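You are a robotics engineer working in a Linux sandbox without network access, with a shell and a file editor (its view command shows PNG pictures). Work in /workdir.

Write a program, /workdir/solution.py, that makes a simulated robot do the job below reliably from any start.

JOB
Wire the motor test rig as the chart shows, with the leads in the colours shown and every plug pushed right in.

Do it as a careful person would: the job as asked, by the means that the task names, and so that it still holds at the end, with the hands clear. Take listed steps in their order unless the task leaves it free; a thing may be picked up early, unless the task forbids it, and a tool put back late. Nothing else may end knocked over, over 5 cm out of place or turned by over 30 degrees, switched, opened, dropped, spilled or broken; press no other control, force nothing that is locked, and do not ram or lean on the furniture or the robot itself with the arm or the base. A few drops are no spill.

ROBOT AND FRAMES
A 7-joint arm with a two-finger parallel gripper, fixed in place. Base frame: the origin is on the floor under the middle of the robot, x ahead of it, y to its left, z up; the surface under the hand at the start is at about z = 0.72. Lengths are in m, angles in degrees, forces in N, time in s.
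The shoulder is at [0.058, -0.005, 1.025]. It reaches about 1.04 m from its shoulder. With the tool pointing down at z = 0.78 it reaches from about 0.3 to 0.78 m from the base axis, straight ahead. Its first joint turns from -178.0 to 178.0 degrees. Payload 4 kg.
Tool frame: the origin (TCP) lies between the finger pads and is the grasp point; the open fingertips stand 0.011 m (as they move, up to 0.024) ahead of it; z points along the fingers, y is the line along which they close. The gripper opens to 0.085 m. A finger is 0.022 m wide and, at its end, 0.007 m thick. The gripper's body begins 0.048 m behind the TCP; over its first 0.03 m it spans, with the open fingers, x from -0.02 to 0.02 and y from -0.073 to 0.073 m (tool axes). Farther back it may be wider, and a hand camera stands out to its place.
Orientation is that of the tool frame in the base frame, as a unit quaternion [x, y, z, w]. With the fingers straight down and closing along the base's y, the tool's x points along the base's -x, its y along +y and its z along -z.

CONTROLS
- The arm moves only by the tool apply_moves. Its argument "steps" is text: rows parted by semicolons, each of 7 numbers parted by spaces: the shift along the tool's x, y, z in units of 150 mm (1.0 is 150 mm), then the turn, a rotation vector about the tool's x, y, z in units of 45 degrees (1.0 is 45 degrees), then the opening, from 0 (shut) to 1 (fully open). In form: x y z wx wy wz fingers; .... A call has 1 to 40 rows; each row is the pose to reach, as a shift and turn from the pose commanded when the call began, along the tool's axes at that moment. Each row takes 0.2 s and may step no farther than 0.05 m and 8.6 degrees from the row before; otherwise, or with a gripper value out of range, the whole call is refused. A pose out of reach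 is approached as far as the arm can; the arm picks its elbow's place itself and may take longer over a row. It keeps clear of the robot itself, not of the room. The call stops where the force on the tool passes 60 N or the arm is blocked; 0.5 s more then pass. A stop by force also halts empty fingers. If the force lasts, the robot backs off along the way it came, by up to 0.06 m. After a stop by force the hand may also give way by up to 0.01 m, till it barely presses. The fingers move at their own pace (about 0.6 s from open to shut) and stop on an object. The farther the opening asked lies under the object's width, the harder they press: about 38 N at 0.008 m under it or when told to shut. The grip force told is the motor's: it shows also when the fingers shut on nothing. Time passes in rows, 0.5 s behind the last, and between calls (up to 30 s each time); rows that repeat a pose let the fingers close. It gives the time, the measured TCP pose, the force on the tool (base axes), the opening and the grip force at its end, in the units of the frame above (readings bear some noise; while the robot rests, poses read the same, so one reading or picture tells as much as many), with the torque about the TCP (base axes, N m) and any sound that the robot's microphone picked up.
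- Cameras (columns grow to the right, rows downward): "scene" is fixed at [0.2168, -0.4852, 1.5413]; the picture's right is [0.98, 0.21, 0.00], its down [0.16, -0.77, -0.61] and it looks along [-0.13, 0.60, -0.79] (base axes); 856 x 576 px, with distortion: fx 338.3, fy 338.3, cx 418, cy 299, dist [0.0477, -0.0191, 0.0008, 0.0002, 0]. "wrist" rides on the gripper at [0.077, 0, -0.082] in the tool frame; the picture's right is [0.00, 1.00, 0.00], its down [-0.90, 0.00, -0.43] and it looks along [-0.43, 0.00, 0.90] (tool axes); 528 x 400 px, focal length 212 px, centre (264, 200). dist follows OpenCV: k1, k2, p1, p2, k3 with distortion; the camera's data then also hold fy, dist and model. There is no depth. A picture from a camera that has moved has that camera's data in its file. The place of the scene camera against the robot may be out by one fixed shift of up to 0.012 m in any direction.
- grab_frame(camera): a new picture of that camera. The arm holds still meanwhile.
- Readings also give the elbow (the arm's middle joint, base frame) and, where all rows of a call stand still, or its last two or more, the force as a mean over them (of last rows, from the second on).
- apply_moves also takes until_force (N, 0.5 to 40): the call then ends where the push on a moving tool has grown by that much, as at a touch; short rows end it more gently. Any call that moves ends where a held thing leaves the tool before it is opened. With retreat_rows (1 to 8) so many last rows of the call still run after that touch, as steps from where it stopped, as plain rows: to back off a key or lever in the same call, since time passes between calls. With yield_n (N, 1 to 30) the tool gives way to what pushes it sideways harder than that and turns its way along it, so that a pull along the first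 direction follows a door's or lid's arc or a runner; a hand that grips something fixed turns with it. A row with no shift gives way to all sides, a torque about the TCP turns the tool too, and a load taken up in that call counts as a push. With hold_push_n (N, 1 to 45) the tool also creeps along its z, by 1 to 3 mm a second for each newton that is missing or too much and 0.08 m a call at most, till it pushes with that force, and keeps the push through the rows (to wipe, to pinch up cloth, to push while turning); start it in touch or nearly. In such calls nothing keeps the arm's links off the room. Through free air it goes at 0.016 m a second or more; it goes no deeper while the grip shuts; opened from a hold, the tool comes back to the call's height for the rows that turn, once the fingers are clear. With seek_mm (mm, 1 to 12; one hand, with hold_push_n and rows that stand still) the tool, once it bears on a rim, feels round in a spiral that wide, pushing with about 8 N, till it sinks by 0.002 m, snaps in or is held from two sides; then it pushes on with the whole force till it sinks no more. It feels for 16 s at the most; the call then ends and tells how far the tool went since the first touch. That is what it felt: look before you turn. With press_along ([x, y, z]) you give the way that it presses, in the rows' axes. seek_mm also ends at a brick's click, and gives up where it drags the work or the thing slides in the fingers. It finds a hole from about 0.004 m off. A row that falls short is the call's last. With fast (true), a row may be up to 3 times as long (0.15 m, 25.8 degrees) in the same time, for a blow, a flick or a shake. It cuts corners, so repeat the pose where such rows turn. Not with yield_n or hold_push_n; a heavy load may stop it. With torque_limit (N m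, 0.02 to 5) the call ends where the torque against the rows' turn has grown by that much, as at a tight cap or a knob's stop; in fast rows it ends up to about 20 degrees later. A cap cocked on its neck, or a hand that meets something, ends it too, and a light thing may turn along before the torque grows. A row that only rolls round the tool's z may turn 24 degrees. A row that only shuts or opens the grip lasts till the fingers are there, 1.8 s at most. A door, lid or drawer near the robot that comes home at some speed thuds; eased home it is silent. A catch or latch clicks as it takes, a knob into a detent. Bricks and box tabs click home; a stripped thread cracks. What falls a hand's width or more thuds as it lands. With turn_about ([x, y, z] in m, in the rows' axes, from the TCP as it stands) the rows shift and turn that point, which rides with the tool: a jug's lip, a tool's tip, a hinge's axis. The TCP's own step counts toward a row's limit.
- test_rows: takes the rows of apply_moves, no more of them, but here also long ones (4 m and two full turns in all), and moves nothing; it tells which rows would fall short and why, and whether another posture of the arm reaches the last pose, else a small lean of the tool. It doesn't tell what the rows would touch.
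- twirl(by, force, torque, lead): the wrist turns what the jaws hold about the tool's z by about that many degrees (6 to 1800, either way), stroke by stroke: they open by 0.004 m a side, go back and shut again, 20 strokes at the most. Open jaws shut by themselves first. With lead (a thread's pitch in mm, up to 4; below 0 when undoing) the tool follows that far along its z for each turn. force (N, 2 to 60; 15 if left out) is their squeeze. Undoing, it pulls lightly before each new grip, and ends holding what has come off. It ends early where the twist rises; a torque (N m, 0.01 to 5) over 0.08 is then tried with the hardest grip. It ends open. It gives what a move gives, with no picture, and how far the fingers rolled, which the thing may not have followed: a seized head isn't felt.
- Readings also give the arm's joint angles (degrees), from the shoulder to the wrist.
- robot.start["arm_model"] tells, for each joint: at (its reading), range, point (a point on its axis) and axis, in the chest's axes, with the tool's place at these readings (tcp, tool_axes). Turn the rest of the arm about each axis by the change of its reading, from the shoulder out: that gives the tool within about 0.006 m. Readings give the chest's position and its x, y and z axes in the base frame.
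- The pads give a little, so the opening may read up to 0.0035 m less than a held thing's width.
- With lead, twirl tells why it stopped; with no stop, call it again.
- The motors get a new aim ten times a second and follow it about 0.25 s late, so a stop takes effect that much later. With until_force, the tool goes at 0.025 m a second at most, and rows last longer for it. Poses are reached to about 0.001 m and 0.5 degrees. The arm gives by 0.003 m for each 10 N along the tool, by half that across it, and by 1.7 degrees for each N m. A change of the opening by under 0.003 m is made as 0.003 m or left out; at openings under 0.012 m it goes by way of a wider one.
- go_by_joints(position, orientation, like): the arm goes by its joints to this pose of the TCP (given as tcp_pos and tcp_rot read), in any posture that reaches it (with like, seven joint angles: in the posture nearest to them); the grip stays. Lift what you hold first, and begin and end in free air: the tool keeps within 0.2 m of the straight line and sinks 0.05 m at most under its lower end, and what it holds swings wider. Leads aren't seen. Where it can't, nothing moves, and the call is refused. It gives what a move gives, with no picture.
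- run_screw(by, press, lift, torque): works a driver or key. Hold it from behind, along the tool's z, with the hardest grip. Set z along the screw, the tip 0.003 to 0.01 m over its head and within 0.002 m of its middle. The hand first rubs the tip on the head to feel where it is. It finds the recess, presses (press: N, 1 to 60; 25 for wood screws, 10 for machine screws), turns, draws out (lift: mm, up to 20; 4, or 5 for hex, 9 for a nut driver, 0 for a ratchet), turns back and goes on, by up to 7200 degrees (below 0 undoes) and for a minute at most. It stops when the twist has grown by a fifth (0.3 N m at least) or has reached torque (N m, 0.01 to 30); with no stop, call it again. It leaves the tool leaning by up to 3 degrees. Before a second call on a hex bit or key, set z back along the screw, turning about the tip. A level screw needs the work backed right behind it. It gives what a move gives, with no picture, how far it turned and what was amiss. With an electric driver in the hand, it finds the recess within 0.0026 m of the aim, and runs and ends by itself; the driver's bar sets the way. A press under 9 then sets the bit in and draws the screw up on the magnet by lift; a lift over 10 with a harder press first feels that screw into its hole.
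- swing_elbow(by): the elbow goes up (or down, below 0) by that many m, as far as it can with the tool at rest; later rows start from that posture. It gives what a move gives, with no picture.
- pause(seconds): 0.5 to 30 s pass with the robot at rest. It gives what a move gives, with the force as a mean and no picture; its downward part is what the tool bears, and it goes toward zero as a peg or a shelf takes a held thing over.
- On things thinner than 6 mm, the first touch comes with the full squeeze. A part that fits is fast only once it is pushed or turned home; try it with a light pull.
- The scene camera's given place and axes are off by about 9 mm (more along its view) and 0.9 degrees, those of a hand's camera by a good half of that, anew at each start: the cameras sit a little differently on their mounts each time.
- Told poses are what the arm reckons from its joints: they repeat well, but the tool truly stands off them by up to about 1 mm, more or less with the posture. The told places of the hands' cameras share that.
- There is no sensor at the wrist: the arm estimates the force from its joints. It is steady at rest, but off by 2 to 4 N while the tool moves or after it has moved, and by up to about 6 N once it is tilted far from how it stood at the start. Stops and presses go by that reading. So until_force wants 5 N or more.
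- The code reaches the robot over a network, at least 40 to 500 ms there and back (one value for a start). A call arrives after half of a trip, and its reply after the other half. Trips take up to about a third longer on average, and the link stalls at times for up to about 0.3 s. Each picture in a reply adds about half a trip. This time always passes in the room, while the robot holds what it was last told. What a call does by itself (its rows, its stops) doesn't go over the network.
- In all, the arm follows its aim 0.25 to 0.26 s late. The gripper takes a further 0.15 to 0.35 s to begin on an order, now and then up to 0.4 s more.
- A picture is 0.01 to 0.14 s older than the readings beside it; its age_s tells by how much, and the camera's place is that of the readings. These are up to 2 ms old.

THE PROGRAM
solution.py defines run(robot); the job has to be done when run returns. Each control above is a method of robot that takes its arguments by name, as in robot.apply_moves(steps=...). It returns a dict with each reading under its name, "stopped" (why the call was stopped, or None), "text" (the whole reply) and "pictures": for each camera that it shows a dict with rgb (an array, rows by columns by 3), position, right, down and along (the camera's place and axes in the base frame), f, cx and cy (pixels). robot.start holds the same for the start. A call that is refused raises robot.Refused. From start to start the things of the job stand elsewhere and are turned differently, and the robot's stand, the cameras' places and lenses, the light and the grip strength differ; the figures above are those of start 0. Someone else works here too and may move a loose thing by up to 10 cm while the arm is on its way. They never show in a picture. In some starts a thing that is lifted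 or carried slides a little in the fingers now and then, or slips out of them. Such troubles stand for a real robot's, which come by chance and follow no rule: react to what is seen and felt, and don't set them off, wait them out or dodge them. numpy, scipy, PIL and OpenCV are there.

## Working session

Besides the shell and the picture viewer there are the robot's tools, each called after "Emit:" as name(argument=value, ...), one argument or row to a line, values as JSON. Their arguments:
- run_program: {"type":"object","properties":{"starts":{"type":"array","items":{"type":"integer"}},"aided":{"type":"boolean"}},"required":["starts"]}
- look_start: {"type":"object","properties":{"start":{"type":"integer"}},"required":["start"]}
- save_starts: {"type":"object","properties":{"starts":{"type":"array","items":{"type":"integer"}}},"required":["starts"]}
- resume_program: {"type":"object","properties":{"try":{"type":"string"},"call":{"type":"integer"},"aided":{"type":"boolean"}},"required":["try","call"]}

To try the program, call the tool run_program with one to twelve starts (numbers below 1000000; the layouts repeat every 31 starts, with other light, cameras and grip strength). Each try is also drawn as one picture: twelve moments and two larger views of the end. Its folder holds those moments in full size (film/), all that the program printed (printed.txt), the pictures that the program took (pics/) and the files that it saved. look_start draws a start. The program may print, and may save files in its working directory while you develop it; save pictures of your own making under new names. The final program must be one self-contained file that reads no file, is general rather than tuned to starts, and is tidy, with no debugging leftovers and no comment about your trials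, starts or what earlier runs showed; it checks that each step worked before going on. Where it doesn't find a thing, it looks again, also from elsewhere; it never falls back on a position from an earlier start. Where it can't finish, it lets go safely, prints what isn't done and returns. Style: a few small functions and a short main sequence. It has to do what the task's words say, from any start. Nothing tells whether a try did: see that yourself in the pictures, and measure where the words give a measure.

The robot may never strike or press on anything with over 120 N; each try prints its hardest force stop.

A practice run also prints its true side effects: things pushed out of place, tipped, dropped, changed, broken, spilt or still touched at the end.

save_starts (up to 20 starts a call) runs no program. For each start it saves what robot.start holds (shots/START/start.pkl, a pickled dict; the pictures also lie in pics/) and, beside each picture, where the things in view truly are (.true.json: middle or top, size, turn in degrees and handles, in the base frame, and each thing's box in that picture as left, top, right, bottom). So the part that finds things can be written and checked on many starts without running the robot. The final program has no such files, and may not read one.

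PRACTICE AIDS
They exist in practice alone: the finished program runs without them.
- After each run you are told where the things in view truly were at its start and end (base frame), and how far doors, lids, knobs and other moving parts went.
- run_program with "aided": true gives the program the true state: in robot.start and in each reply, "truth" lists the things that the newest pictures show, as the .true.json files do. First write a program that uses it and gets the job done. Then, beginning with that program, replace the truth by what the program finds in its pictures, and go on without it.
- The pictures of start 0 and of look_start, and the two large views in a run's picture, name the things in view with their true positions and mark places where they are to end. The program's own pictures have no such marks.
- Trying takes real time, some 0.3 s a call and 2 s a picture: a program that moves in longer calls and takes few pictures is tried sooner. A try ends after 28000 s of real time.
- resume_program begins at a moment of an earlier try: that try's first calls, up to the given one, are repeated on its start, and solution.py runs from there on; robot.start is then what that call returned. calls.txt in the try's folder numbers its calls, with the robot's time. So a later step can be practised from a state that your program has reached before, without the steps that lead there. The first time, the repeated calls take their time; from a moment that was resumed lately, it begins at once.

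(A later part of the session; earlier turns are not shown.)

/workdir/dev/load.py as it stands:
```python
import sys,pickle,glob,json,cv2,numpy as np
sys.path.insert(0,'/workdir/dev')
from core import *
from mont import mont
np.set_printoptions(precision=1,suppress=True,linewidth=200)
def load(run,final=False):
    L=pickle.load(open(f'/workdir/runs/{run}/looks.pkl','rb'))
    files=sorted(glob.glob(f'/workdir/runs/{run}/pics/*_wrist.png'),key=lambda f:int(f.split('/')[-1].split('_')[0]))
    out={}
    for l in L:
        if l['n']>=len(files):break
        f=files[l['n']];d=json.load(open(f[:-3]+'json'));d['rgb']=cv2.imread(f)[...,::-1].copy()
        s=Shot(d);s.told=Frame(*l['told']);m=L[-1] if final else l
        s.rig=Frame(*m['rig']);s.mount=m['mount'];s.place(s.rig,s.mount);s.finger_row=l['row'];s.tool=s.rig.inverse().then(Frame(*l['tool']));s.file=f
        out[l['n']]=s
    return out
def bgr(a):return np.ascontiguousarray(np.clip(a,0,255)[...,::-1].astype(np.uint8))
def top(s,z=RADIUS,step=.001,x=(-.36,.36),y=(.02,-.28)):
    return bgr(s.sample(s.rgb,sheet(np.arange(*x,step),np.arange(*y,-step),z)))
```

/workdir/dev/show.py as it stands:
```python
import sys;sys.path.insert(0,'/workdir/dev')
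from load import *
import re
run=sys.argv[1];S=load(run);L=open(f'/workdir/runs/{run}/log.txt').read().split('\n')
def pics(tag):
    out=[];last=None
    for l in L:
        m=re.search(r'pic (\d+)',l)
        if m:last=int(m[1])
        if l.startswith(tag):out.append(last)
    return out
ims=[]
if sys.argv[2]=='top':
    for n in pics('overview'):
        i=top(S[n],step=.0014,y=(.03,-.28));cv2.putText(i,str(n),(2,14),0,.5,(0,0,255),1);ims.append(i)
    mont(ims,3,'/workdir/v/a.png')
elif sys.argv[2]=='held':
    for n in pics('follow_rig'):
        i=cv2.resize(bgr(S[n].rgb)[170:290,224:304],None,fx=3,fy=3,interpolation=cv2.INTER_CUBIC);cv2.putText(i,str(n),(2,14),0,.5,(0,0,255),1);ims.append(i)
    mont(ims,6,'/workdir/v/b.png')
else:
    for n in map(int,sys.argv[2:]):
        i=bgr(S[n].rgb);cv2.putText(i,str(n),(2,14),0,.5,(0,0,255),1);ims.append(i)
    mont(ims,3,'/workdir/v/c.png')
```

Emit:
run_program(
  starts=[2,15,17,20],
)

```text
start 2: the program ran to its end; ended at 655 s after 345 calls; force stops 0; side effects: none; picture: runs/021_start2/film.png
truly, at the start (base frame, m): red test lead middle [0.236, 0.39, 0.742]; red plug middle [0.309, 0.298, 0.746], turned 49.0 degrees; red plug middle [0.336, 0.33, 0.746], turned 49.0 degrees; black test lead middle [0.479, 0.077, 0.742]; black plug middle [0.379, 0.138, 0.746], turned 49.0 degrees; black plug middle [0.407, 0.169, 0.746], turned 49.0 degrees; yellow test lead middle [0.188, 0.334, 0.742]; yellow plug middle [0.26, 0.243, 0.746], turned 49.0 degrees; yellow plug middle [0.288, 0.274, 0.746], turned 49.0 degrees; green test lead middle [0.285, 0.445, 0.742]; green plug middle [0.358, 0.354, 0.746], turned 49.0 degrees; green plug middle [0.385, 0.385, 0.746], turned 49.0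 degrees; blue test lead middle [0.528, 0.133, 0.742]; blue plug middle [0.428, 0.193, 0.746], turned 49.0 degrees; blue plug middle [0.456, 0.225, 0.746], turned 49.0 degrees; test rig board middle [0.417, 0.301, 0.787], turned -41.0 degrees
truly, at the end (base frame, m): red test lead middle [0.277, 0.391, 0.756]; red plug middle [0.379, 0.432, 0.776], turned 140.0 degrees; red plug middle [0.326, 0.478, 0.776], turned 139.0 degrees; black test lead middle [0.281, 0.374, 0.761]; black plug middle [0.296, 0.504, 0.776], turned -40.0 degrees; black plug middle [0.409, 0.406, 0.776], turned -41.0 degrees; yellow test lead middle [0.41, 0.257, 0.758]; yellow plug middle [0.524, 0.305, 0.776], turned 139.0 degrees; yellow plug middle [0.439, 0.379, 0.776], turned 143.0 degrees; green test lead middle [0.546, 0.147, 0.757]; green plug middle [0.669, 0.177, 0.776], turned 139.0 degrees; green plug middle [0.557, 0.275, 0.776], turned 140.0 degrees; blue test lead middle [0.471, 0.215, 0.759]; blue plug middle [0.469, 0.353, 0.776], turned -40.0 degrees; blue plug middle [0.609, 0.23, 0.776], turned 138.0 degrees; test rig board middle [0.418, 0.302, 0.787], turned -41.0 degrees
a move was stopped: stopped in row 2: the held thing left the tool; the commanded pose is now the measured one

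start 15: the program ran to its end; ended at 565 s after 302 calls; force stops 0; side effects: none; picture: runs/021_start15/film.png
truly, at the start (base frame, m): red test lead middle [0.404, 0.381, 0.742]; red plug middle [0.47, 0.285, 0.746], turned 45.0 degrees; red plug middle [0.5, 0.315, 0.746], turned 45.0 degrees; black test lead middle [0.626, 0.054, 0.742]; black plug middle [0.53, 0.121, 0.746], turned 45.0 degrees; black plug middle [0.56, 0.15, 0.746], turned 45.0 degrees; yellow test lead middle [0.351, 0.329, 0.742]; yellow plug middle [0.418, 0.233, 0.746], turned 45.0 degrees; yellow plug middle [0.447, 0.263, 0.746], turned 45.0 degrees; green test lead middle [0.456, 0.434, 0.742]; green plug middle [0.522, 0.338, 0.746], turned 45.0 degrees; green plug middle [0.552, 0.367, 0.746], turned 45.0 degrees; blue test lead middle [0.678, 0.107, 0.742]; blue plug middle [0.582, 0.173, 0.746], turned 45.0 degrees; blue plug middle [0.612, 0.203, 0.746], turned 45.0 degrees; test rig board middle [0.578, 0.281, 0.787], turned -45.0 degrees
truly, at the end (base frame, m): red test lead middle [0.443, 0.39, 0.756]; red plug middle [0.549, 0.414, 0.776], turned 136.0 degrees; red plug middle [0.499, 0.463, 0.776], turned 135.0 degrees; black test lead middle [0.447, 0.363, 0.758]; black plug middle [0.471, 0.492, 0.776], turned -44.0 degrees; black plug middle [0.577, 0.386, 0.776], turned -45.0 degrees; yellow test lead middle [0.568, 0.238, 0.759]; yellow plug middle [0.685, 0.278, 0.776], turned 135.0 degrees; yellow plug middle [0.605, 0.357, 0.776], turned 133.0 degrees; green test lead middle [0.704, 0.125, 0.764]; green plug middle [0.822, 0.141, 0.776], turned -45.0 degrees; green plug middle [0.716, 0.246, 0.776], turned 137.0 degrees; blue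 test lead middle [0.626, 0.191, 0.76]; blue plug middle [0.634, 0.329, 0.776], turned -44.0 degrees; blue plug middle [0.765, 0.198, 0.776], turned 134.0 degrees; test rig board middle [0.579, 0.282, 0.787], turned -45.0 degrees

start 17: the program ran to its end; ended at 769 s after 450 calls; force stops 0; side effects: none; picture: runs/021_start17/film.png
truly, at the start (base frame, m): red test lead middle [0.393, 0.382, 0.742]; red plug middle [0.464, 0.29, 0.746], turned 48.0 degrees; red plug middle [0.492, 0.321, 0.746], turned 48.0 degrees; black test lead middle [0.633, 0.067, 0.742]; black plug middle [0.533, 0.128, 0.746], turned 48.0 degrees; black plug middle [0.561, 0.16, 0.746], turned 48.0 degrees; yellow test lead middle [0.343, 0.327, 0.742]; yellow plug middle [0.415, 0.235, 0.746], turned 48.0 degrees; yellow plug middle [0.443, 0.266, 0.746], turned 48.0 degrees; green test lead middle [0.442, 0.437, 0.742]; green plug middle [0.514, 0.345, 0.746], turned 48.0 degrees; green plug middle [0.542, 0.376, 0.746], turned 48.0 degrees; blue test lead middle [0.682, 0.123, 0.742]; blue plug middle [0.583, 0.183, 0.746], turned 48.0 degrees; blue plug middle [0.611, 0.215, 0.746], turned 48.0 degrees
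truly, at the end (base frame, m): red test lead middle [0.438, 0.423, 0.758]; red plug middle [0.547, 0.443, 0.776], turned 132.0 degrees; red plug middle [0.501, 0.496, 0.776], turned 131.0 degrees; black test lead middle [0.45, 0.405, 0.767]; black plug middle [0.573, 0.413, 0.776], turned -48.0 degrees; black plug middle [0.475, 0.526, 0.776], turned -49.0 degrees; yellow test lead middle [0.555, 0.266, 0.759]; yellow plug middle [0.674, 0.298, 0.776], turned 132.0 degrees; yellow plug middle [0.6, 0.383, 0.776], turned 132.0 degrees; green test lead middle [0.682, 0.143, 0.764]; green plug middle [0.801, 0.152, 0.776], turned -49.0 degrees; green plug middle [0.703, 0.264, 0.776], turned 133.0 degrees; blue test lead middle [0.607, 0.22, 0.759]; blue plug middle [0.626, 0.353, 0.776], turned -48.0 degrees; blue plug middle [0.748, 0.212, 0.776], turned 130.0 degrees; test rig board middle [0.568, 0.309, 0.787], turned -49.0 degrees
the fingers closed on nothing

start 20: the program ran to its end; ended at 663 s after 345 calls; force stops 0; side effects: none; picture: runs/021_start20/film.png
truly, at the start (base frame, m): red test lead middle [0.285, 0.417, 0.742]; red plug middle [0.356, 0.324, 0.746], turned 47.0 degrees; red plug middle [0.384, 0.355, 0.746], turned 47.0 degrees; black test lead middle [0.521, 0.1, 0.742]; black plug middle [0.423, 0.162, 0.746], turned 47.0 degrees; black plug middle [0.451, 0.193, 0.746], turned 47.0 degrees; yellow test lead middle [0.235, 0.363, 0.742]; yellow plug middle [0.306, 0.27, 0.746], turned 47.0 degrees; yellow plug middle [0.334, 0.301, 0.746], turned 47.0 degrees; green test lead middle [0.336, 0.472, 0.742]; green plug middle [0.406, 0.379, 0.746], turned 47.0 degrees; green plug middle [0.434, 0.41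, 0.746], turned 47.0 degrees; blue test lead middle [0.571, 0.155, 0.742]; blue plug middle [0.473, 0.217, 0.746], turned 47.0 degrees; blue plug middle [0.501, 0.247, 0.746], turned 47.0 degrees
truly, at the end (base frame, m): red test lead middle [0.325, 0.427, 0.756]; red plug middle [0.43, 0.457, 0.776], turned 138.0 degrees; red plug middle [0.378, 0.504, 0.776], turned 138.0 degrees; black test lead middle [0.331, 0.401, 0.758]; black plug middle [0.349, 0.531, 0.776], turned -42.0 degrees; black plug middle [0.459, 0.43, 0.776], turned -42.0 degrees; yellow test lead middle [0.457, 0.282, 0.759]; yellow plug middle [0.572, 0.326, 0.776], turned 138.0 degrees; yellow plug middle [0.489, 0.403, 0.776], turned 139.0 degrees; green test lead middle [0.599, 0.175, 0.766]; green plug middle [0.715, 0.196, 0.776], turned -43.0 degrees; green plug middle [0.605, 0.297, 0.776], turned 140.0 degrees; blue test lead middle [0.517, 0.237, 0.76]; blue plug middle [0.518, 0.376, 0.776], turned -41.0 degrees; blue plug middle [0.656, 0.25, 0.776], turned -41.0 degrees; test rig board middle [0.466, 0.326, 0.787], turned -42.0 degrees
a move was stopped: stopped in row 2: the held thing left the tool; the commanded pose is now the measured one
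```

```bash
cd /workdir && python dev/brief.py 021 | cut -c1-330
```

```text
== 021_start15
 |J |([635.5, 336.3, 739.2, -44.9]
p9#28 n0 green 8 [-88 -36 6 -90 0] |h-80 r-15 l15 o29 $3.8 |dz0.8 w12.3 |seek[-2 7.4 1] 13:11.4 13:15.2* 16:16.3
p13#54 n1 green 11 [-117 -75 6 17 -5] |h17 r0 l15 o24 $0.2 |dz0.8 w12.0 |seek[-0 7.7 -3] 13:8.6 13:9.6 16:10.6 20:13.8* 24:15.1
p17#83 n2 red 3 [-88 -154 6 -90 0] |h-90 r0 l15 o24 $0.2 |dz1.0 w11.7 |seek[0 9.0 -0] 13:10.1 13:11.8 16:14.5* 20:14.7
p21#110 n3 red 2 [-81 -104 6 -101 0] |h-101 r0 l15 o24 $0.3 |dz1.0 w11.7 |seek[-0 11.6 -1] 13:13.8* 13:14.0
p25#135 n4 blue 6 [84 -153 6 89 0] |h89 r0 l15 o24 $0.2 |dz0.9 w12.0 |seek[-0 11.6 -0]* 13:13.0
p29#159 n5 blue 9 [80 -106 7 28 -4] |h28 r0 l15 o24 $0.2 |dz0.8 w12.3 |seek[-0 9.5 -2] 13:10.6 13:11.7 16:14.2* 20:14.9
p33#187 n6 black 1 [84 -227 4 90 3] |h90 r0 l15 o24 $0.2 |dz0.6 w12.0 |seek[-0 7.4 -1] 13:12.4* 13:13.0
p37#212 n7 black 4 [57 -165 5 -81 10] |h-81 r0 l10 o24 $0.8 |dz0.9 w12.0 |seek[-0 5.0 2] 13:5.7 13:7.0 16:8.8 20:14.2* 24:15.1
p41#240 n8 yellow 7 [-88 -227 6 -90 0] |h-90 r0 l15 o24 $0.2 |dz0.9 w12.0 |seek[-0 9.2 -0] 13:12.3* 13:13.5
p45#265 n9 yellow 5 [-83 -162 6 62 0] |h62 r0 l15 o24 $0.2 |dz0.7 w12.0 |seek[-0 13.5 -0]* 13:13.6
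p49#289 n10 2:-1.0 7:-0.5 11:-0.5 6:-0.5 1:-1.5 3:-1.0 5:-1.0 8:-0.5 9:-1.0 4:-1.5
== 021_start17
 |J |([626.6, 348.1, 738.8, -41.9]
p9#28 n0 green 8 [-88 -37 6 -91 0] |h-81 r-15 l15 o29 $3.6 |dz1.6 w12.1 |seek[-1 14.2 -0]* 13:16.2
p13#52 n1 green 11 [-116 -74 6 15 0] |h15 r0 l15 o24 $0.2 |dz0.6 w12.1 |seek[-0 10.4 -1] 13:14.8* 13:14.9
p17#77 n2 red 3 [-87 -153 6 -90 0] |h-90 r0 l15 o24 $0.2 |dz0.9 w12.1 |seek[-0 9.5 -1] 13:12.2 13:15.1* 16:15.4
p21#103 n3 red 2 [-83 -104 6 -101 0] |h-101 r0 l15 o24 $0.4 |dz0.8 w12.1 |seek[-0 9.1 -1] 13:12.0 13:14.7* 16:14.9
p25#130 n4 blue 6 [84 -153 6 90 0] |h90 r0 l15 o24 $0.2 |dz0.6 w12.1 |seek[-0 13.7 -1]* 13:14.4
p29#154 n5 blue 9 [82 -104 6 28 0] |h28 r0 l15 o24 $0.2 |dz0.6 w12.1 |seek[-0 10.4 -0] 13:14.8* 13:15.0
p33#179 n6 black 1 [84 -177 7 86 -4] |h86 r0 l15 o24 $3.5 |dz12.6 w2.7 |lay_down h70 |J |([613.3, 340. , 739. , -44.8]
p44#235 n6 black 1 [116 -174 6 -84 0][0.54, 0.69] |h-84 r0 l15 o24 $2.7 |SAID the fingers closed on nothing
p47#261 n6 black 4 [98 -151 6 54 -4][0.72, 0.65] |h54 r0 l15 o19 $1.6 |dz2.8 w12.1 |seek[-1 6.5 -3] 13:10.2 13:12.2* 16:12.4
p51#297 n7 black 1 [72 -178 8 -68 16] |h-68 r0 l15 o24 $0.8 |dz0.8 w12.1 |seek[-3 5.5 6] 13:10.1 13:22.2 16:27.2 20:36.0 24:58.7 |lay_down h0 |J |J |([629.1, 358.4, 739.1, -48.9]
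p63#359 n7 black 1 [-229 -125 9 29 -21] |h29 r0 l15 o24 $0.8 |dz-0.3 w11.7 |seek[-1 10.1 -3] 13:15.1* 13:16.3
p67#385 n8 yellow 7 [-77 -230 6 -84 0] |h-84 r0 l15 o24 $0.2 |dz0.7 w12.1 |seek[-1 11.3 -1] 13:15.4* 13:15.5
p71#411 n9 yellow 5 [-71 -179 6 67 0] |h67 r0 l15 o24 $0.2 |dz0.4 w12.1 |seek[-1 9.7 -1] 13:14.5* 13:14.6
p75#437 n10 2:-1.0 7:-0.5 11:-0.5 6:-1.0 1:-1.0 3:-0.5 5:-1.0 8:-0.5 9:-0.5 4:-1.5
== 021_start2
 |J |([470.1, 359.7, 739. , -41.3] |J
p9#29 n0 green 8 [-88 -37 6 -91 0] |h-81 r-15 l15 o29 $3.7 |dz1.6 w12.6 |SAID a move was stopped: stopped in row 2: the held thing left the tool; the commanded pos
p12#45 n0 green 8 [-82 -29 6 -91 0] |PULL |h-1 r0 l15 o24 $3.2 |dz0.7 w1.9 |lay_down h-91
p15#65 n0 green 11 [-107 -79 6 -62 0] |h-62 r0 l15 o24 $0.2 |dz0.7 w11.8 |seek[1 8.9 -1] 13:14.1* 13:14.3 |J
p19#91 n1 green 8 [76 -67 6 32 -11] |h32 r0 l15 o24 $0.2 |dz0.6 w11.8 |seek[1 7.3 -4] 13:8.9 13:9.6 16:10.9 20:12.9 24:17.3*
p23#120 n2 red 3 [-88 -153 6 -90 0] |h-90 r0 l15 o24 $0.2 |dz0.9 w11.8 |seek[0 8.8 -0] 13:13.1* 13:13.3
p27#145 n3 red 2 [-65 -105 6 -94 0] |h-94 r0 l15 o24 $0.2 |dz0.9 w11.8 |seek[0 9.1 -1] 13:13.7* 13:13.8
p31#170 n4 blue 6 [84 -153 6 90 0] |h90 r0 l15 o24 $0.2 |dz0.9 w11.8 |seek[0 9.1 -1] 13:10.6 13:12.7 16:15.1* 20:15.4
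p35#197 n5 blue 9 [80 -106 7 29 -6] |h29 r0 l15 o24 $0.2 |dz0.7 w11.8 |seek[0 7.9 -3] 13:9.2 13:10.0 16:11.1 20:13.8 24:15.8*
p39#226 n6 black 1 [84 -227 6 90 0] |h90 r0 l15 o24 $0.2 |dz0.8 w11.8 |seek[0 9.4 -1] 13:14.4* 13:14.6
p43#251 n7 black 4 [56 -166 6 -75 0] |h-75 r0 l15 o24 $0.2 |dz0.6 w11.8 |seek[0 9.0 -0] 13:13.4* 13:13.9
p47#276 n8 yellow 7 [-88 -228 6 -90 0] |h-90 r0 l15 o24 $0.2 |dz0.8 w11.5 |seek[0 7.7 -0] 13:9.5 13:11.5 16:13.9* 20:14.1
p51#303 n9 yellow 5 [-84 -157 6 61 0] |h61 r0 l15 o24 $0.2 |dz1.0 w11.8 |seek[1 8.7 -1] 13:9.6 13:10.1 16:11.1 20:12.8 24:16.0*
p55#332 n10 2:-1.5 7:-1.0 11:-0.5 9:-1.0 4:-1.5 3:-1.0 5:-0.5 8:-0.5 6:-1.0 1:-2.0
== 021_start20
 |J |([518.7, 381.4, 738.7, -42.6]
p9#28 n0 green 8 [-88 -37 6 -91 0] |h-81 r-15 l15 o29 $3.7 |dz2.0 w12.0 |SAID a move was stopped: stopped in row 2: the held thing left the tool; the commanded pos
p12#44 n0 green 8 [-86 -36 6 -83 0] |h-83 r-15 l15 o24 $2.8 |dz0.7 w12.3 |seek[-0 10.1 1] 13:13.5 13:16.8 16:20.3* 20:21.4
p16#71 n1 green 11 [-114 -74 7 14 -4] |h14 r0 l15 o24 $0.2 |dz1.1 w12.0 |rig [0.1 1.1] |seek[0 9.8 -2] 13:14.6* 13:14.9
p20#96 n2 red 3 [-88 -153 6 -89 0] |h-89 r0 l15 o24 $0.2 |dz0.8 w12.0 |seek[-0 13.2 -1]* 13:14.3 |J
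p24#121 n3 red 2 [-80 -106 6 -101 0] |h-101 r0 l15 o24 $0.3 |dz0.8 w12.0 |seek[-0 10.3 -0] 13:14.6* 13:14.9
p28#146 n4 blue 6 [84 -153 8 92 10] |h92 r0 l15 o24 $0.2 |dz1.0 w12.0 |seek[0 5.3 6] 13:10.4 13:12.6 16:16.9* 20:17.6
p32#173 n5 blue 9 [83 -104 6 25 -9] |h25 r0 l15 o24 $0.2 |dz1.2 w12.3 |seek[0 7.0 -7] 13:8.0 13:8.9 16:9.6 20:11.6 24:14.9 |lay_down h0
p36#207 n5 blue 9 [227 -62 10 -19 -23] |h-19 r0 l20 o24 $0.3 |dz-0.6 w12.9 |seek[-0 13.2 -2] 13:16.7* 13:16.7
p40#233 n6 black 1 [84 -228 6 89 9] |h89 r0 l15 o24 $0.2 |dz1.1 w11.5 |seek[0 7.5 0] 13:14.6* 13:15.0
p44#258 n7 black 4 [51 -166 6 -76 0] |h-76 r0 l15 o24 $0.2 |dz0.9 w12.0 |seek[0 14.3 -1]* 13:14.5
p48#282 n8 yellow 7 [-88 -228 6 -90 0] |h-90 r0 l15 o24 $0.2 |dz1.2 w12.0 |seek[-0 9.1 -1] 13:14.4* 13:14.6
p52#307 n9 yellow 5 [-86 -159 6 61 0] |h61 r0 l15 o24 $0.2 |dz0.9 w12.0 |seek[0 9.8 -0] 13:14.4* 13:14.7
p56#332 n10 2:-1.0 7:-1.0 11:-0.5 6:-1.0 1:-1.0 3:-1.0 5:-0.5 8:-0.5 9:-1.0 4:-1.5
```

View /workdir/runs/021_start17/film.png

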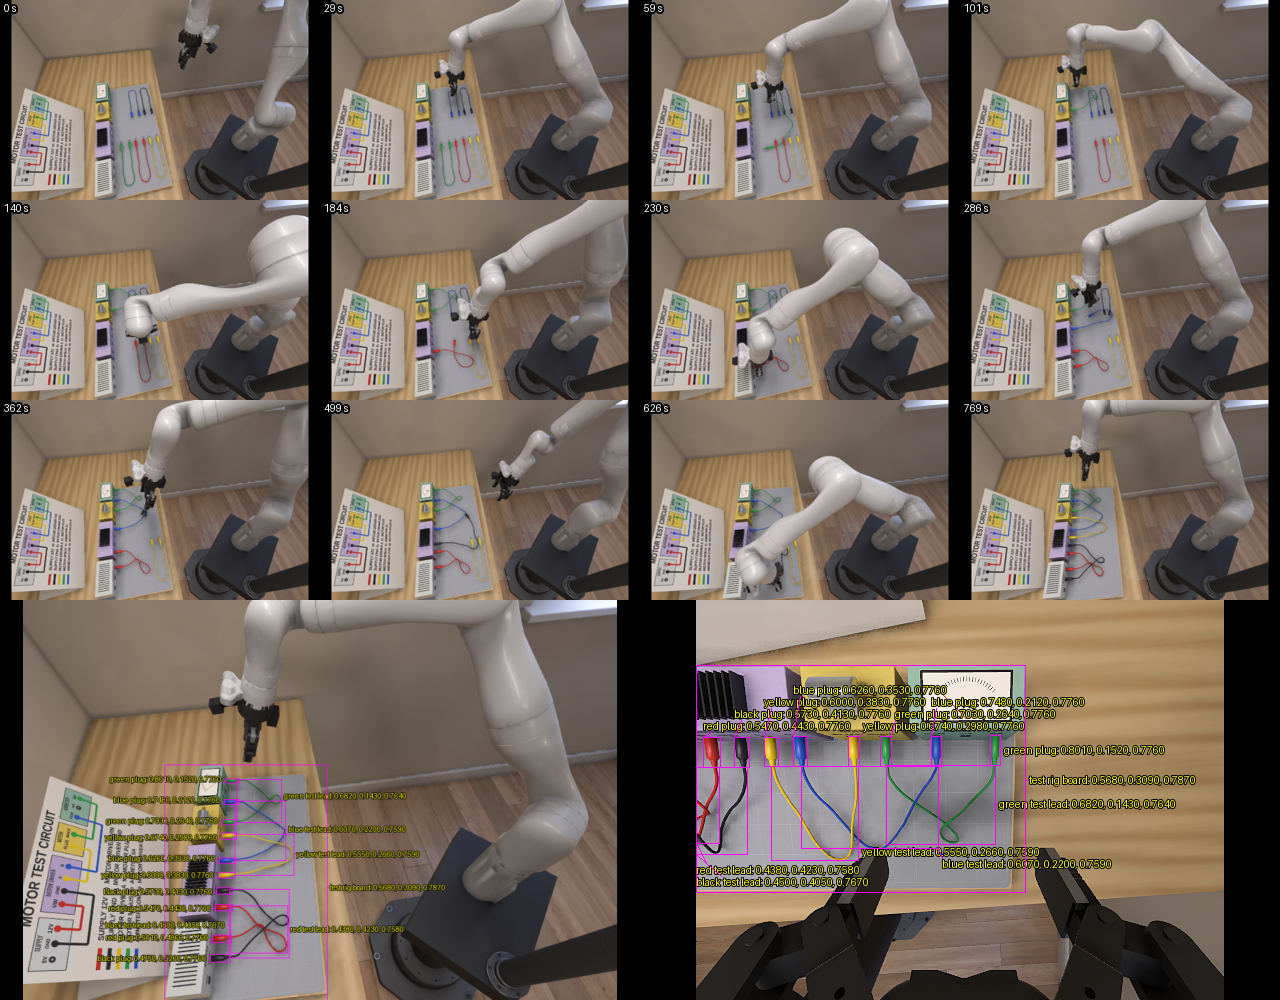

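```bash
cd /workdir && awk '/#179 /,/#212 /' runs/021_start17/log.txt | cut -c1-200; echo ......; awk '/#297 /,/#335 /' runs/021_start17/log.txt | cut -c1-200; python dev/show.py 021_start17 33 34 35 44 45 46 51 52 53 54
```

```text
  #179 pic 33 
overview [2, 3, 6, 8, 9, 11]
next_step black 1
  #180 apply t325.0 [  82.7 -260.5  150.1] h-0.1 l16.0 r-0 F [-2.4 -0.5  1.1] w85.0 q [-12, 27, -23, 109, 0, 33, 40]   
  #181 pause t326.1 [  82.5 -260.5  150. ] h-0.1 l15.9 r0 F [-1.7 -0.8  1.3] w85.0 q [-12, 27, -23, 109, 0, 33, 39]   
  #182 pic 34 
  #183 apply t327.6 [  81.6 -349.5  140.3] h-0.2 l30.6 r-0 F [-1.3  0.1  0.2] w85.0 q [-54, 30, -51, 129, -13, 14, 71]   
  #184 pause t328.7 [  81.7 -349.4  140. ] h-0.3 l30.6 r-0 F [-0.8  1.2  0.6] w85.0 q [-54, 30, -51, 129, -13, 14, 70]   
  #185 pic 35 
fit_plug [  84 -177    7   86   -4] [0.87, 0.74]
plan_grasp h86 r0 l15 o24 $3.5
  #186 apply t333.2 [  91.9 -177.1  135.8] h85.9 l11.5 r-0 F [-1.5  0.8  0.7] w24.6 q [-10, 52, -45, 73, 24, 72, 102]   
  #187 apply t335.1 [  92.4 -178.3   45.1] h86.3 l11.5 r-0 F [-1.6 -0.2 -0.8] w24.6 q [-9, 59, -41, 77, 28, 61, 102]   
  #188 apply t336.6 [  93.8 -174.5   38.1] h86.3 l11.1 r1 F [-1.   0.3  1.4] w24.6 q [-9, 60, -41, 77, 29, 60, 101] {'until_force': 12}  stopped in row 4: the force on the tool changed by as much as w
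  #189 apply t338.0 [  93.  -175.1   34.5] h86.4 l11.1 r1 F [-1.3 -0.4 -1.5] w54.2 q [-9, 60, -41, 78, 29, 59, 101]   
  #190 apply t338.9 [  92.4 -177.5   51.4] h86.2 l11.6 r-0 F [-0.8  0.1 -1.3] w54.2 q [-9, 59, -42, 76, 28, 62, 102]   
  #191 apply t340.1 [  92.3 -177.4   51.3] h86.2 l11.5 r-0 F [-0.6 -0.  -1.1] w24.6 q [-9, 59, -42, 76, 28, 62, 102]   
  #192 apply t340.9 [  91.1 -177.9   44.4] h85.7 l11.6 r0 F [-0.  -0.7 -0.2] w24.6 q [-10, 59, -41, 78, 28, 60, 101]   
  #193 apply t342.5 [  93.  -173.2   37.9] h86.3 l10.7 r1 F [-1.2 -1.6  0.2] w24.6 q [-9, 59, -41, 78, 29, 59, 101] {'until_force': 12}  stopped in row 4: the force on the tool changed by as much as w
  #194 apply t343.9 [  92.3 -173.5   33.9] h86.4 l10.8 r1 F [-0.8 -0.2 -0.2] w54.2 q [-9, 60, -41, 78, 29, 58, 101]   
  #195 apply t345.4 [  92.1 -177.3   50.8] h86.2 l11.4 r-0 F [-2.7  0.6  0. ] w54.2 q [-9, 58, -41, 77, 28, 61, 102]   
  #196 apply t346.6 [  92.1 -177.3   50.8] h86.2 l11.4 r-0 F [-2.9  0.5  0. ] w24.6 q [-9, 58, -41, 77, 28, 61, 102]   
  #197 apply t347.6 [  90.8 -177.6   44.6] h85.9 l11.4 r0 F [-3.   0.2  0.5] w24.6 q [-9, 59, -41, 78, 28, 60, 101]   
  #198 apply t349.1 [  92.7 -173.9   37.9] h86.0 l11.1 r1 F [0.4 1.  1.5] w24.6 q [-9, 59, -41, 78, 28, 59, 101] {'until_force': 12}  stopped in row 4: the force on the tool changed by as much as was 
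  #199 apply t350.3 [  91.5 -171.9   38.9] h86.1 l11.1 r1 F [-1.4  2.5  2.6] w2.7 q [-9, 59, -41, 78, 28, 58, 101]   
close_on dz12.6 w2.7
  #200 apply t351.3 [  90.7 -172.6   79.2] h85.9 l11.2 r1 F [-2.8  2.6 -0.4] w2.7 q [-10, 56, -42, 77, 26, 63, 102]   
  #201 apply t352.6 [  57.2 -177.3   97.9] h70.0 l14.2 r1 F [4.  5.2 0.2] w2.7 q [-11, 50, -42, 85, 20, 56, 87]   
  #202 apply t353.4 [  53.4 -176.4   97.3] h70.1 l14.7 r1 F [ 8.4  7.4 -3. ] w2.7 q [-11, 51, -42, 85, 20, 56, 87]   
  #203 apply t354.4 [  49.5 -177.9   55.1] h69.7 l14.6 r1 F [7.1 7.9 1.8] w2.7 q [-10, 54, -40, 88, 22, 50, 86]   
  #204 apply t355.8 [  51.4 -177.7   38.9] h70.1 l14.8 r1 F [7.7 7.6 3.3] w2.7 q [-10, 55, -39, 88, 23, 48, 87] {'until_force': 8}  
  #205 apply t358.3 [  55.2 -176.4   40.4] h70.2 l14.5 r2 F [-2.7  0.8 -0.1] w23.8 q [-10, 55, -39, 88, 23, 48, 87]   
  #206 apply t359.3 [  55.9 -186.9   83. ] h70.2 l15.3 r0 F [-1.1 -0.9  0.2] w23.8 q [-12, 52, -42, 86, 20, 55, 88]   
lay_down h70
  #207 apply t360.1 [  55.3 -186.4  110.9] h70.2 l15.2 r0 F [-1.3  1.4  0.4] w23.8 q [-12, 50, -43, 84, 19, 59, 89]   
  #208 apply t362.5 [   0.  -190.8  259.5] h-0.2 l15.4 r-0 F [-1.3  0.8 -0.8] w84.6 q [0, 20, -28, 96, 4, 52, 21]   
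  #209 pause t363.5 [   0.  -190.7  259.1] h-0.0 l15.4 r-0 F [-1.4  1.  -0.6] w84.6 q [0, 20, -28, 96, 4, 52, 21]   
  #210 pic 36 
  #211 apply t365.2 [ 499.8  207.8 1151. ] h-42.0 l15.1 r0 F [-1.5  1.4  1.9] w84.6 q [1, 16, -28, 73, 2, 79, 21]   
  #212 go_by t367.2 [ 380.9  177.7 1170.1] h-64.7 l24.9 r0 F [-0.1  0.2  1.2] w84.6 q [26, -10, -4, 98, 1, 67, -5]   
......
  #297 pic 51 
overview [2, 3, 4, 6, 8, 9, 11]
next_step black 1
  #298 apply t496.1 [  71.  -259.5  150.1] h-0.0 l15.9 r0 F [-2.5  1.5  1.1] w85.0 q [16, 21, 11, 117, -26, 33, 61]   
  #299 pause t497.2 [  71.  -259.5  150. ] h-0.0 l15.9 r0 F [-2.5  1.4  1.1] w85.0 q [16, 21, 11, 117, -26, 33, 61]   
  #300 pic 52 
  #301 apply t499.1 [ 111.7 -343.4  141. ] h0.3 l29.4 r-0 F [-2.8  0.7  1.4] w85.0 q [-38, 22, -26, 130, -47, 22, 104]   
  #302 pause t500.2 [ 111.6 -343.2  140.9] h0.3 l29.4 r-0 F [-2.6  0.6  1.6] w85.0 q [-38, 22, -26, 130, -47, 22, 104]   
  #303 pic 53 
fit_plug [  72 -178    8  -68   16] [0.85, 0.74]
plan_grasp h-68 r0 l15 o24 $0.8
  #304 apply t504.7 [  59.9 -184.6  136.5] h-68.6 l31.4 r0 F [-0.8  1.   0.5] w23.8 q [11, 35, -35, 113, -107, -50, 61]   
  #305 apply t505.9 [  57.9 -183.1   44.7] h-68.3 l31.5 r-0 F [-0.9 -2.4  0.8] w23.8 q [16, 46, -29, 116, -89, -46, 41]   
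  #306 apply t507.2 [  58.4 -183.2   27.2] h-68.3 l31.5 r-0 F [-1.6 -1.1  1.7] w23.8 q [16, 48, -28, 117, -86, -46, 38] {'until_force': 12}  
  #307 apply t509.4 [  57.8 -183.2   27.6] h-68.5 l31.0 r-0 F [-1.9 -0.5  1.4] w12.1 q [16, 48, -28, 117, -86, -46, 38]   
close_on dz0.8 w12.1
  #308 apply t510.4 [  57.1 -182.9  100.4] h-68.6 l31.0 r-0 F [-1.   0.1  0.6] w12.1 q [14, 38, -32, 115, -101, -46, 53]   
  #309 apply t513.3 [-226.9 -118.9  112.3] h-0.0 l14.7 r0 F [-1.1 -0.1  0.9] w12.1 q [19, 48, -58, 103, -117, -50, 119]   
  #310 pause t514.4 [-226.4 -118.9  112.3] h-0.1 l14.7 r0 F [-1.1 -0.1  1. ] w12.1 q [19, 48, -58, 103, -117, -50, 119]   
  #311 pic 54 
follow_rig [-0.3  0.6]
  #312 apply t515.7 [-226.6  -47.5   89.1] h0.1 l14.9 r0 F [-0.5 -0.5  0.6] w12.1 q [24, 56, -56, 90, -116, -53, 125]   
  #313 apply t516.7 [-227.8  -43.4   60.3] h0.1 l15.1 r0 F [-0.9  0.6 -0.7] w12.1 q [25, 58, -54, 90, -113, -51, 123]   
  #314 apply t534.5 [-228.9  -31.4   65.8] h0.2 l14.1 r-0 F [-3.  -6.9 -1.2] w11.7 q [25, 59, -55, 86, -115, -53, 127] {'hold_push_n': 10, 'seek_mm': 6}  
pushed seek  [-2.6  5.5  5.5]
  #315 apply t538.6 [-228.4  -26.6   67.9] h0.5 l13.9 r0 F [ -1.7 -10.2   3.2] w11.7 q [25, 60, -55, 85, -116, -54, 128] {'hold_push_n': 13}  
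pushed 13  [-2.  10.1  7.4]
  #316 apply t542.8 [-226.4  -14.6   65.9] h-0.0 l14.0 r0 F [ -0.5 -10.    0. ] w11.7 q [26, 61, -55, 82, -116, -55, 130] {'hold_push_n': 13}  
pushed 13  [ 0.4 22.2  5.5]
  #317 apply t547.2 [-226.7   -9.5   66.3] h-0.0 l13.8 r0 F [ -2.5 -12.4  -1.3] w11.7 q [26, 61, -55, 81, -116, -56, 130] {'hold_push_n': 16}  
pushed 16  [ 0.2 27.2  5.8]
  #318 apply t551.4 [-227.5   -0.3   66.5] h-0.2 l13.0 r-0 F [ -1.8 -18.7   3.4] w11.7 q [27, 63, -56, 77, -117, -58, 133] {'hold_push_n': 20}  
pushed 20  [-0.7 36.   5.4]
  #319 apply t555.5 [-228.7   22.    68.5] h-0.0 l13.7 r-0 F [ -4.3 -17.5   0.3] w11.7 q [28, 64, -56, 72, -117, -60, 135] {'hold_push_n': 24}  
pushed 24  [-2.  58.7  7.9]
  #320 apply t556.3 [-226.2   21.9   70.8] h0.2 l14.8 r0 F [-2.6 -3.8  2. ] w11.7 q [27, 64, -56, 74, -116, -58, 134]   
  #321 apply t560.7 [-225.4   -6.3   71. ] h0.1 l15.1 r-0 F [-2.2 -0.9  0.5] w11.7 q [26, 60, -55, 82, -116, -55, 130]   
  #322 apply t561.5 [-225.8   -6.1   80. ] h0.1 l15.1 r-0 F [-3.  -1.5 -0.1] w11.7 q [26, 60, -55, 81, -116, -56, 131]   
  #323 apply t562.7 [-239.5  -89.5   89.3] h0.1 l15.1 r-0 F [-1.8  0.4  0.7] w11.7 q [23, 52, -56, 99, -114, -50, 118]   
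  #324 apply t563.6 [-241.1  -90.2   51.9] h-0.1 l15.2 r1 F [-0.8 -8.1 17. ] w11.7 q [26, 55, -52, 100, -109, -46, 113]   
  #325 apply t564.4 [-240.7  -93.8   46. ] h0.2 l14.7 r-0 F [  0.3 -15.8  23.7] w12.1 q [25, 55, -52, 100, -109, -46, 114]   
  #326 apply t565.2 [-240.6  -89.1   42.1] h-0.1 l14.5 r-0 F [ -1.5 -17.5  19.5] w12.1 q [26, 56, -52, 99, -109, -46, 114]   
  #327 apply t566.6 [-240.3  -88.2   31.2] h0.2 l15.5 r0 F [-2.3 -0.5  2.9] w11.7 q [26, 56, -50, 101, -106, -44, 111] {'until_force': 8}  stopped in row 3: the force on the tool changed by as much as
  #328 apply t567.8 [-239.9  -87.2   31.1] h0.2 l15.5 r0 F [-3.3 -0.1  1.7] w23.8 q [26, 56, -50, 100, -106, -44, 111]   
  #329 apply t568.7 [-240.  -100.8   79.1] h0.2 l15.6 r0 F [-2.1 -1.3 -0.6] w23.8 q [24, 51, -54, 102, -112, -47, 115]   
lay_down h0
  #330 apply t569.5 [-239.6 -101.1  110.4] h0.2 l15.6 r0 F [-1.6  0.7  1.2] w23.8 q [22, 49, -57, 100, -116, -50, 118]   
  #331 apply t571.9 [   0.1 -189.9  259.3] h0.1 l14.9 r-0 F [-2.5 -0.4 -0.8] w85.0 q [-27, 40, -84, 99, -134, -65, 160]   
  #332 go_by t582.2 [   0.  -189.5  260.1] h0.3 l15.2 r-0 F [-2.   0.5  0.1] w85.0 q [7, 16, -19, 100, 0, 51, 21]   
  #333 pause t583.3 [  -0.  -189.6  259.8] h0.3 l15.2 r-0 F [-2.1  0.7 -0.1] w85.0 q [7, 16, -19, 100, 0, 51, 21]   
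  #334 pic 55 
  #335 apply t585.0 [ 479.2  206.4 1150.7] h-44.6 l14.9 r0 F [-1.6  0.8  0.4] w85.0 q [8, 12, -19, 77, -1, 78, 20]   
```

View /workdir/v/c.png

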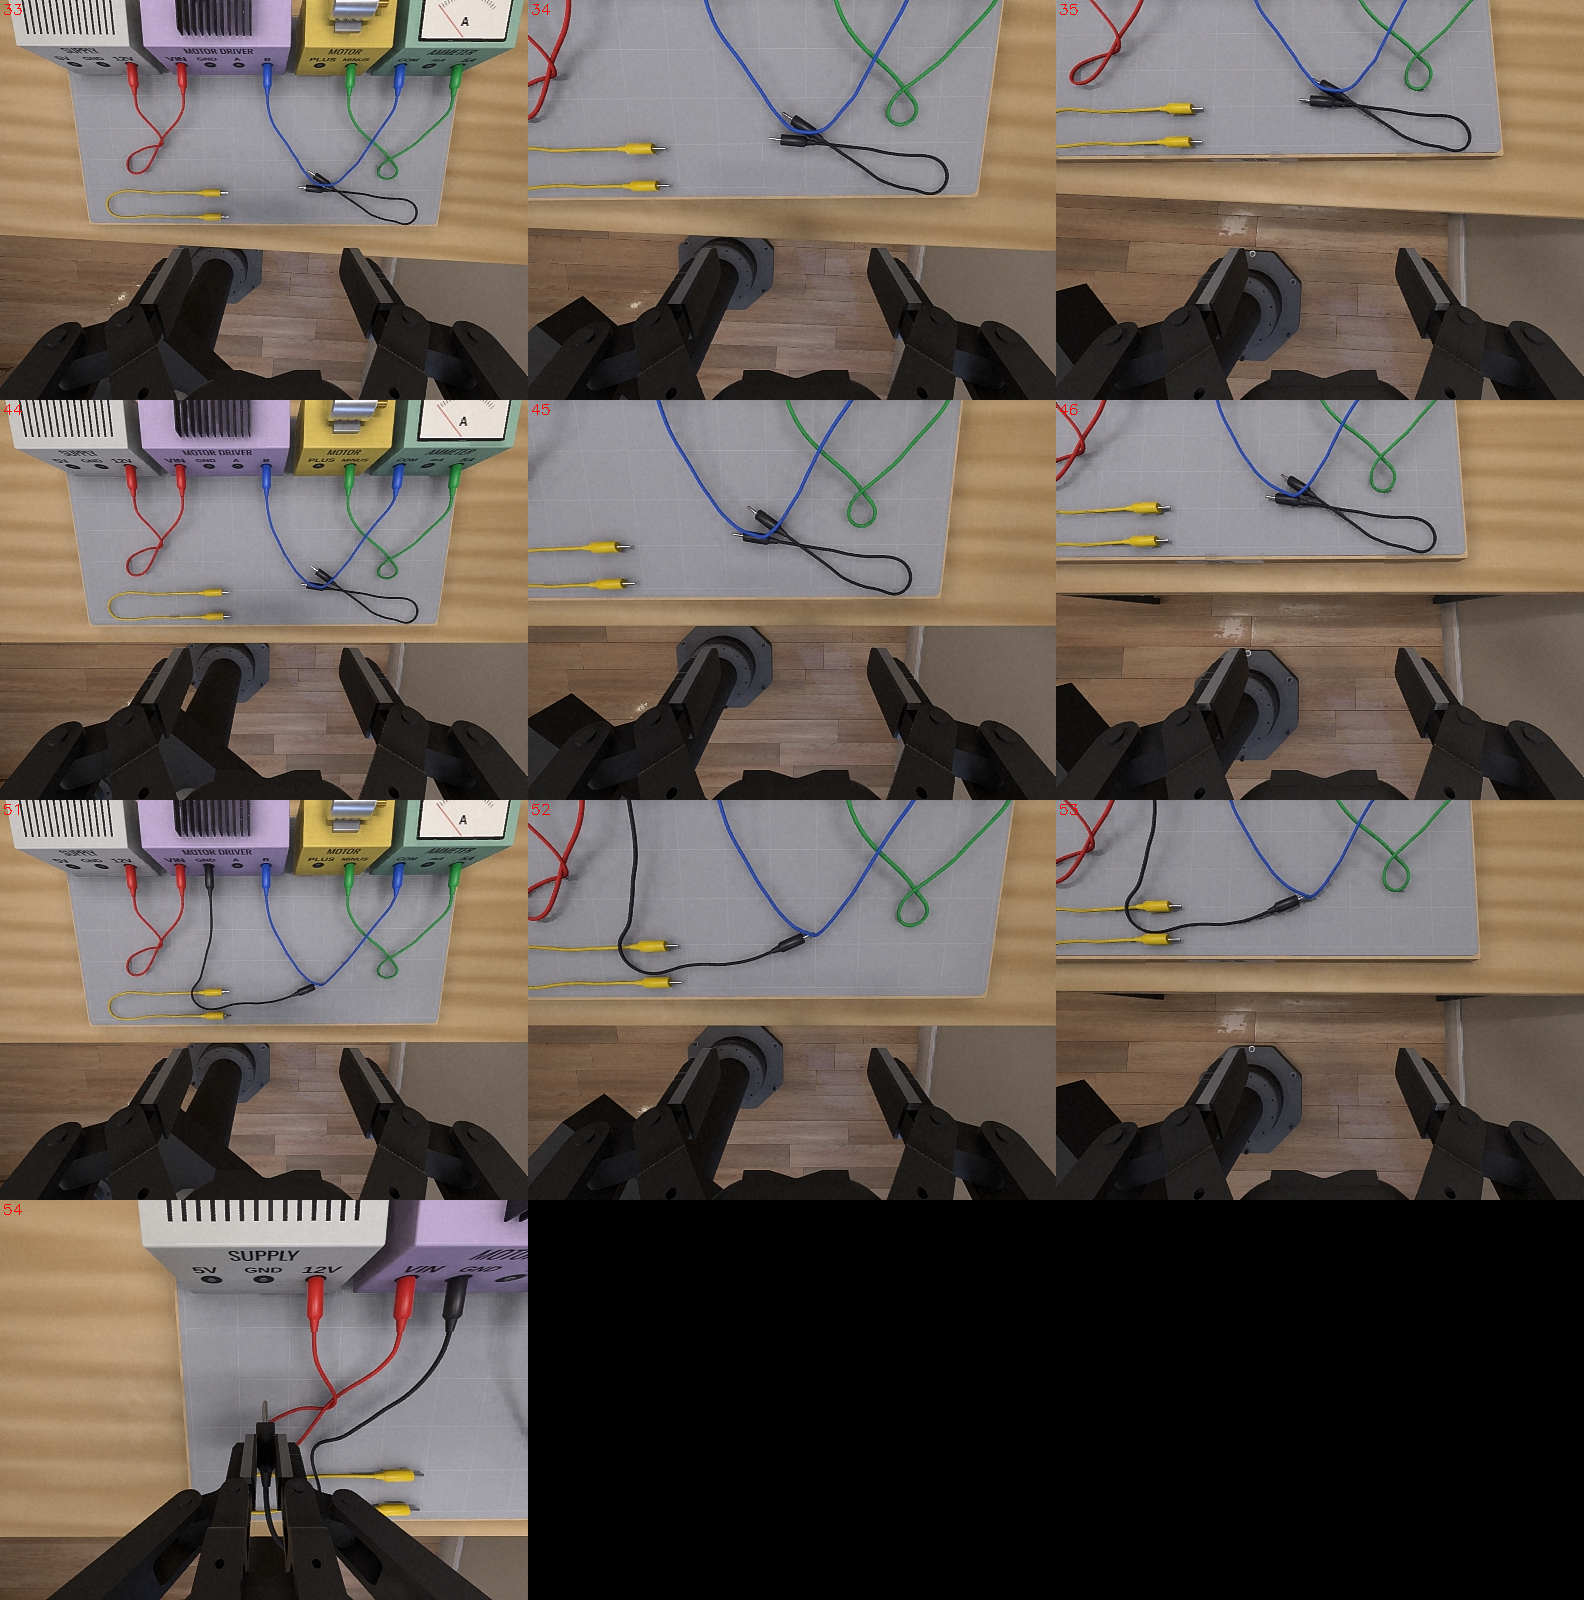

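```bash
cd /workdir && awk '/#29 /,/#66 /' runs/021_start2/log.txt | cut -c1-150 | sed 's/ q \[[^]]*\]//'; python dev/show.py 021_start2 top
```

```text
  #29 pic 9 
overview []
next_step green 8
  #30 apply t45.1 [ -88.5 -118.8  149.1] h0.3 l15.1 r0 F [ 1.5 -3.4  1.8] w85.1   
  #31 pause t46.2 [ -88.6 -118.8  149.2] h0.3 l15.2 r0 F [ 3.6 -3.1  1.7] w85.1   
  #32 pic 10 
  #33 apply t47.6 [ -89.7 -181.8  191.9] h0.2 l26.0 r0 F [ 2.5 -1.   0.4] w85.1   
  #34 pause t48.7 [ -89.7 -181.9  192. ] h0.2 l25.9 r0 F [ 1.1 -0.9  0.1] w85.1   
  #35 pic 11 
fit_plug [-88 -37   6 -91   0] [0.89, 0.87]
plan_grasp h-81 r-15 l15 o29 $3.7
  #36 apply t53.1 [-95.5 -44.3 140.2] h-84.7 l14.3 r-15 F [ 1.4 -0.7  1.1] w29.2   
  #37 apply t54.2 [-95.9 -44.1  46.3] h-84.5 l14.3 r-15 F [1.5 0.7 2. ] w29.2   
  #38 apply t55.6 [-96.7 -44.3  31. ] h-84.4 l14.4 r-15 F [ 2.2 -0.1  6.7] w29.2 {'until_force': 12}  
  #39 apply t56.8 [-96.2 -43.4  31.2] h-84.7 l14.5 r-15 F [2.1 0.4 3.6] w12.6   
close_on dz1.6 w12.6
  #40 apply t58.1 [-96.  -44.4  98.7] h-84.7 l14.4 r-15 F [ 2.3 -1.6 -0.8] w0.0   stopped in row 2: the held thing le
SAID a move was stopped: stopped in row 2: the held thing left the tool; the commanded pose is now the measured one
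  #41 apply t59.3 [-96.  -44.4  98.6] h-84.7 l14.4 r-15 F [ 2.4 -1.6 -0.8] w24.1   
  #42 apply t60.3 [-106.7  -59.   145.7] h-84.7 l14.4 r-15 F [ 2.7 -0.5  0.4] w24.1   
  #43 apply t63.5 [  -0.9 -190.2  260.5] h-0.0 l15.3 r-0 F [-0.1 -1.7  1.2] w85.1   
  #44 pause t64.5 [  -1.2 -189.9  260. ] h-0.1 l15.2 r-0 F [ 0.1 -1.3  1. ] w85.1   
  #45 pic 12 
overview []
next_step green 8
  #46 apply t67.8 [ -81.4 -110.8  149. ] h0.0 l15.2 r0 F [ 1.2 -1.6  1.3] w85.1   
  #47 pause t68.9 [ -81.  -110.8  149.3] h-0.1 l15.3 r0 F [ 1.2 -1.6  1.2] w85.1   
  #48 pic 13 
  #49 apply t70.2 [ -81.7 -173.8  192.3] h0.1 l26.4 r0 F [ 2.9 -1.3  0.7] w85.1   
  #50 pause t71.3 [ -81.9 -173.5  192. ] h0.1 l26.2 r0 F [ 2.6 -1.4  0.9] w85.1   
  #51 pic 14 
fit_plug [-82 -29   6 -91   0] [0.9, 0.88]
PULL
plan_grasp h-1 r0 l15 o24 $3.2
  #52 apply t76.1 [-263.7  -60.9  137.8] h-1.2 l15.2 r-0 F [ 2.  -2.   1.6] w23.7   
  #53 apply t78.0 [-264.9  -61.5   44.4] h-1.5 l14.8 r0 F [ 0.8 -2.   1.9] w23.7   
  #54 apply t79.4 [-264.3  -60.2   27. ] h-1.5 l14.8 r0 F [ 1.4 -0.9  2.6] w24.1 {'until_force': 12}  
  #55 apply t80.8 [-264.1  -60.3   27.2] h-1.5 l15.3 r0 F [ 1.2 -0.9  2.1] w1.9   
close_on dz0.7 w1.9
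  #56 apply t81.8 [-264.5  -61.    79.3] h-1.5 l15.3 r0 F [ 2.  -1.5  0.1] w1.9   
  #57 apply t82.8 [-221.9 -111.    87.8] h-1.4 l15.3 r0 F [ 1.1 -0.9  0.1] w1.9   
  #58 apply t83.8 [-222.5 -112.2   42. ] h-1.5 l15.2 r0 F [-0.1 -0.8  2.6] w1.9   
  #59 apply t85.0 [-222.6 -111.1   28.8] h-1.5 l15.2 r0 F [ 1.4 -1.9  6.3] w1.9 {'until_force': 8}  
  #60 apply t87.2 [-222.5 -111.2   30. ] h-1.5 l15.2 r0 F [ 1.4 -1.   0.3] w24.1   
  #61 apply t88.2 [-222.2 -124.2   75.1] h-1.5 l15.2 r0 F [ 0.9 -2.   0.7] w24.1   
lay_down h-91
  #62 apply t89.0 [-222.9 -124.4  110.8] h-1.5 l15.2 r0 F [ 0.7 -2.2  2. ] w24.1   
  #63 apply t91.1 [   0.5 -190.3  259.9] h-0.3 l15.1 r-0 F [ 0.1 -2.5  1.4] w85.1   
  #64 pause t92.2 [   0.6 -189.9  258.9] h-0.3 l15.1 r-0 F [ 0.7 -2.3  1.2] w85.1   
  #65 pic 15 
overview []
next_step green 11
  #66 apply t96.0 [-108.1 -161.6  150.4] h-0.0 l15.5 r-0 F [ 2.4 -1.6  0.8] w85.1   
```

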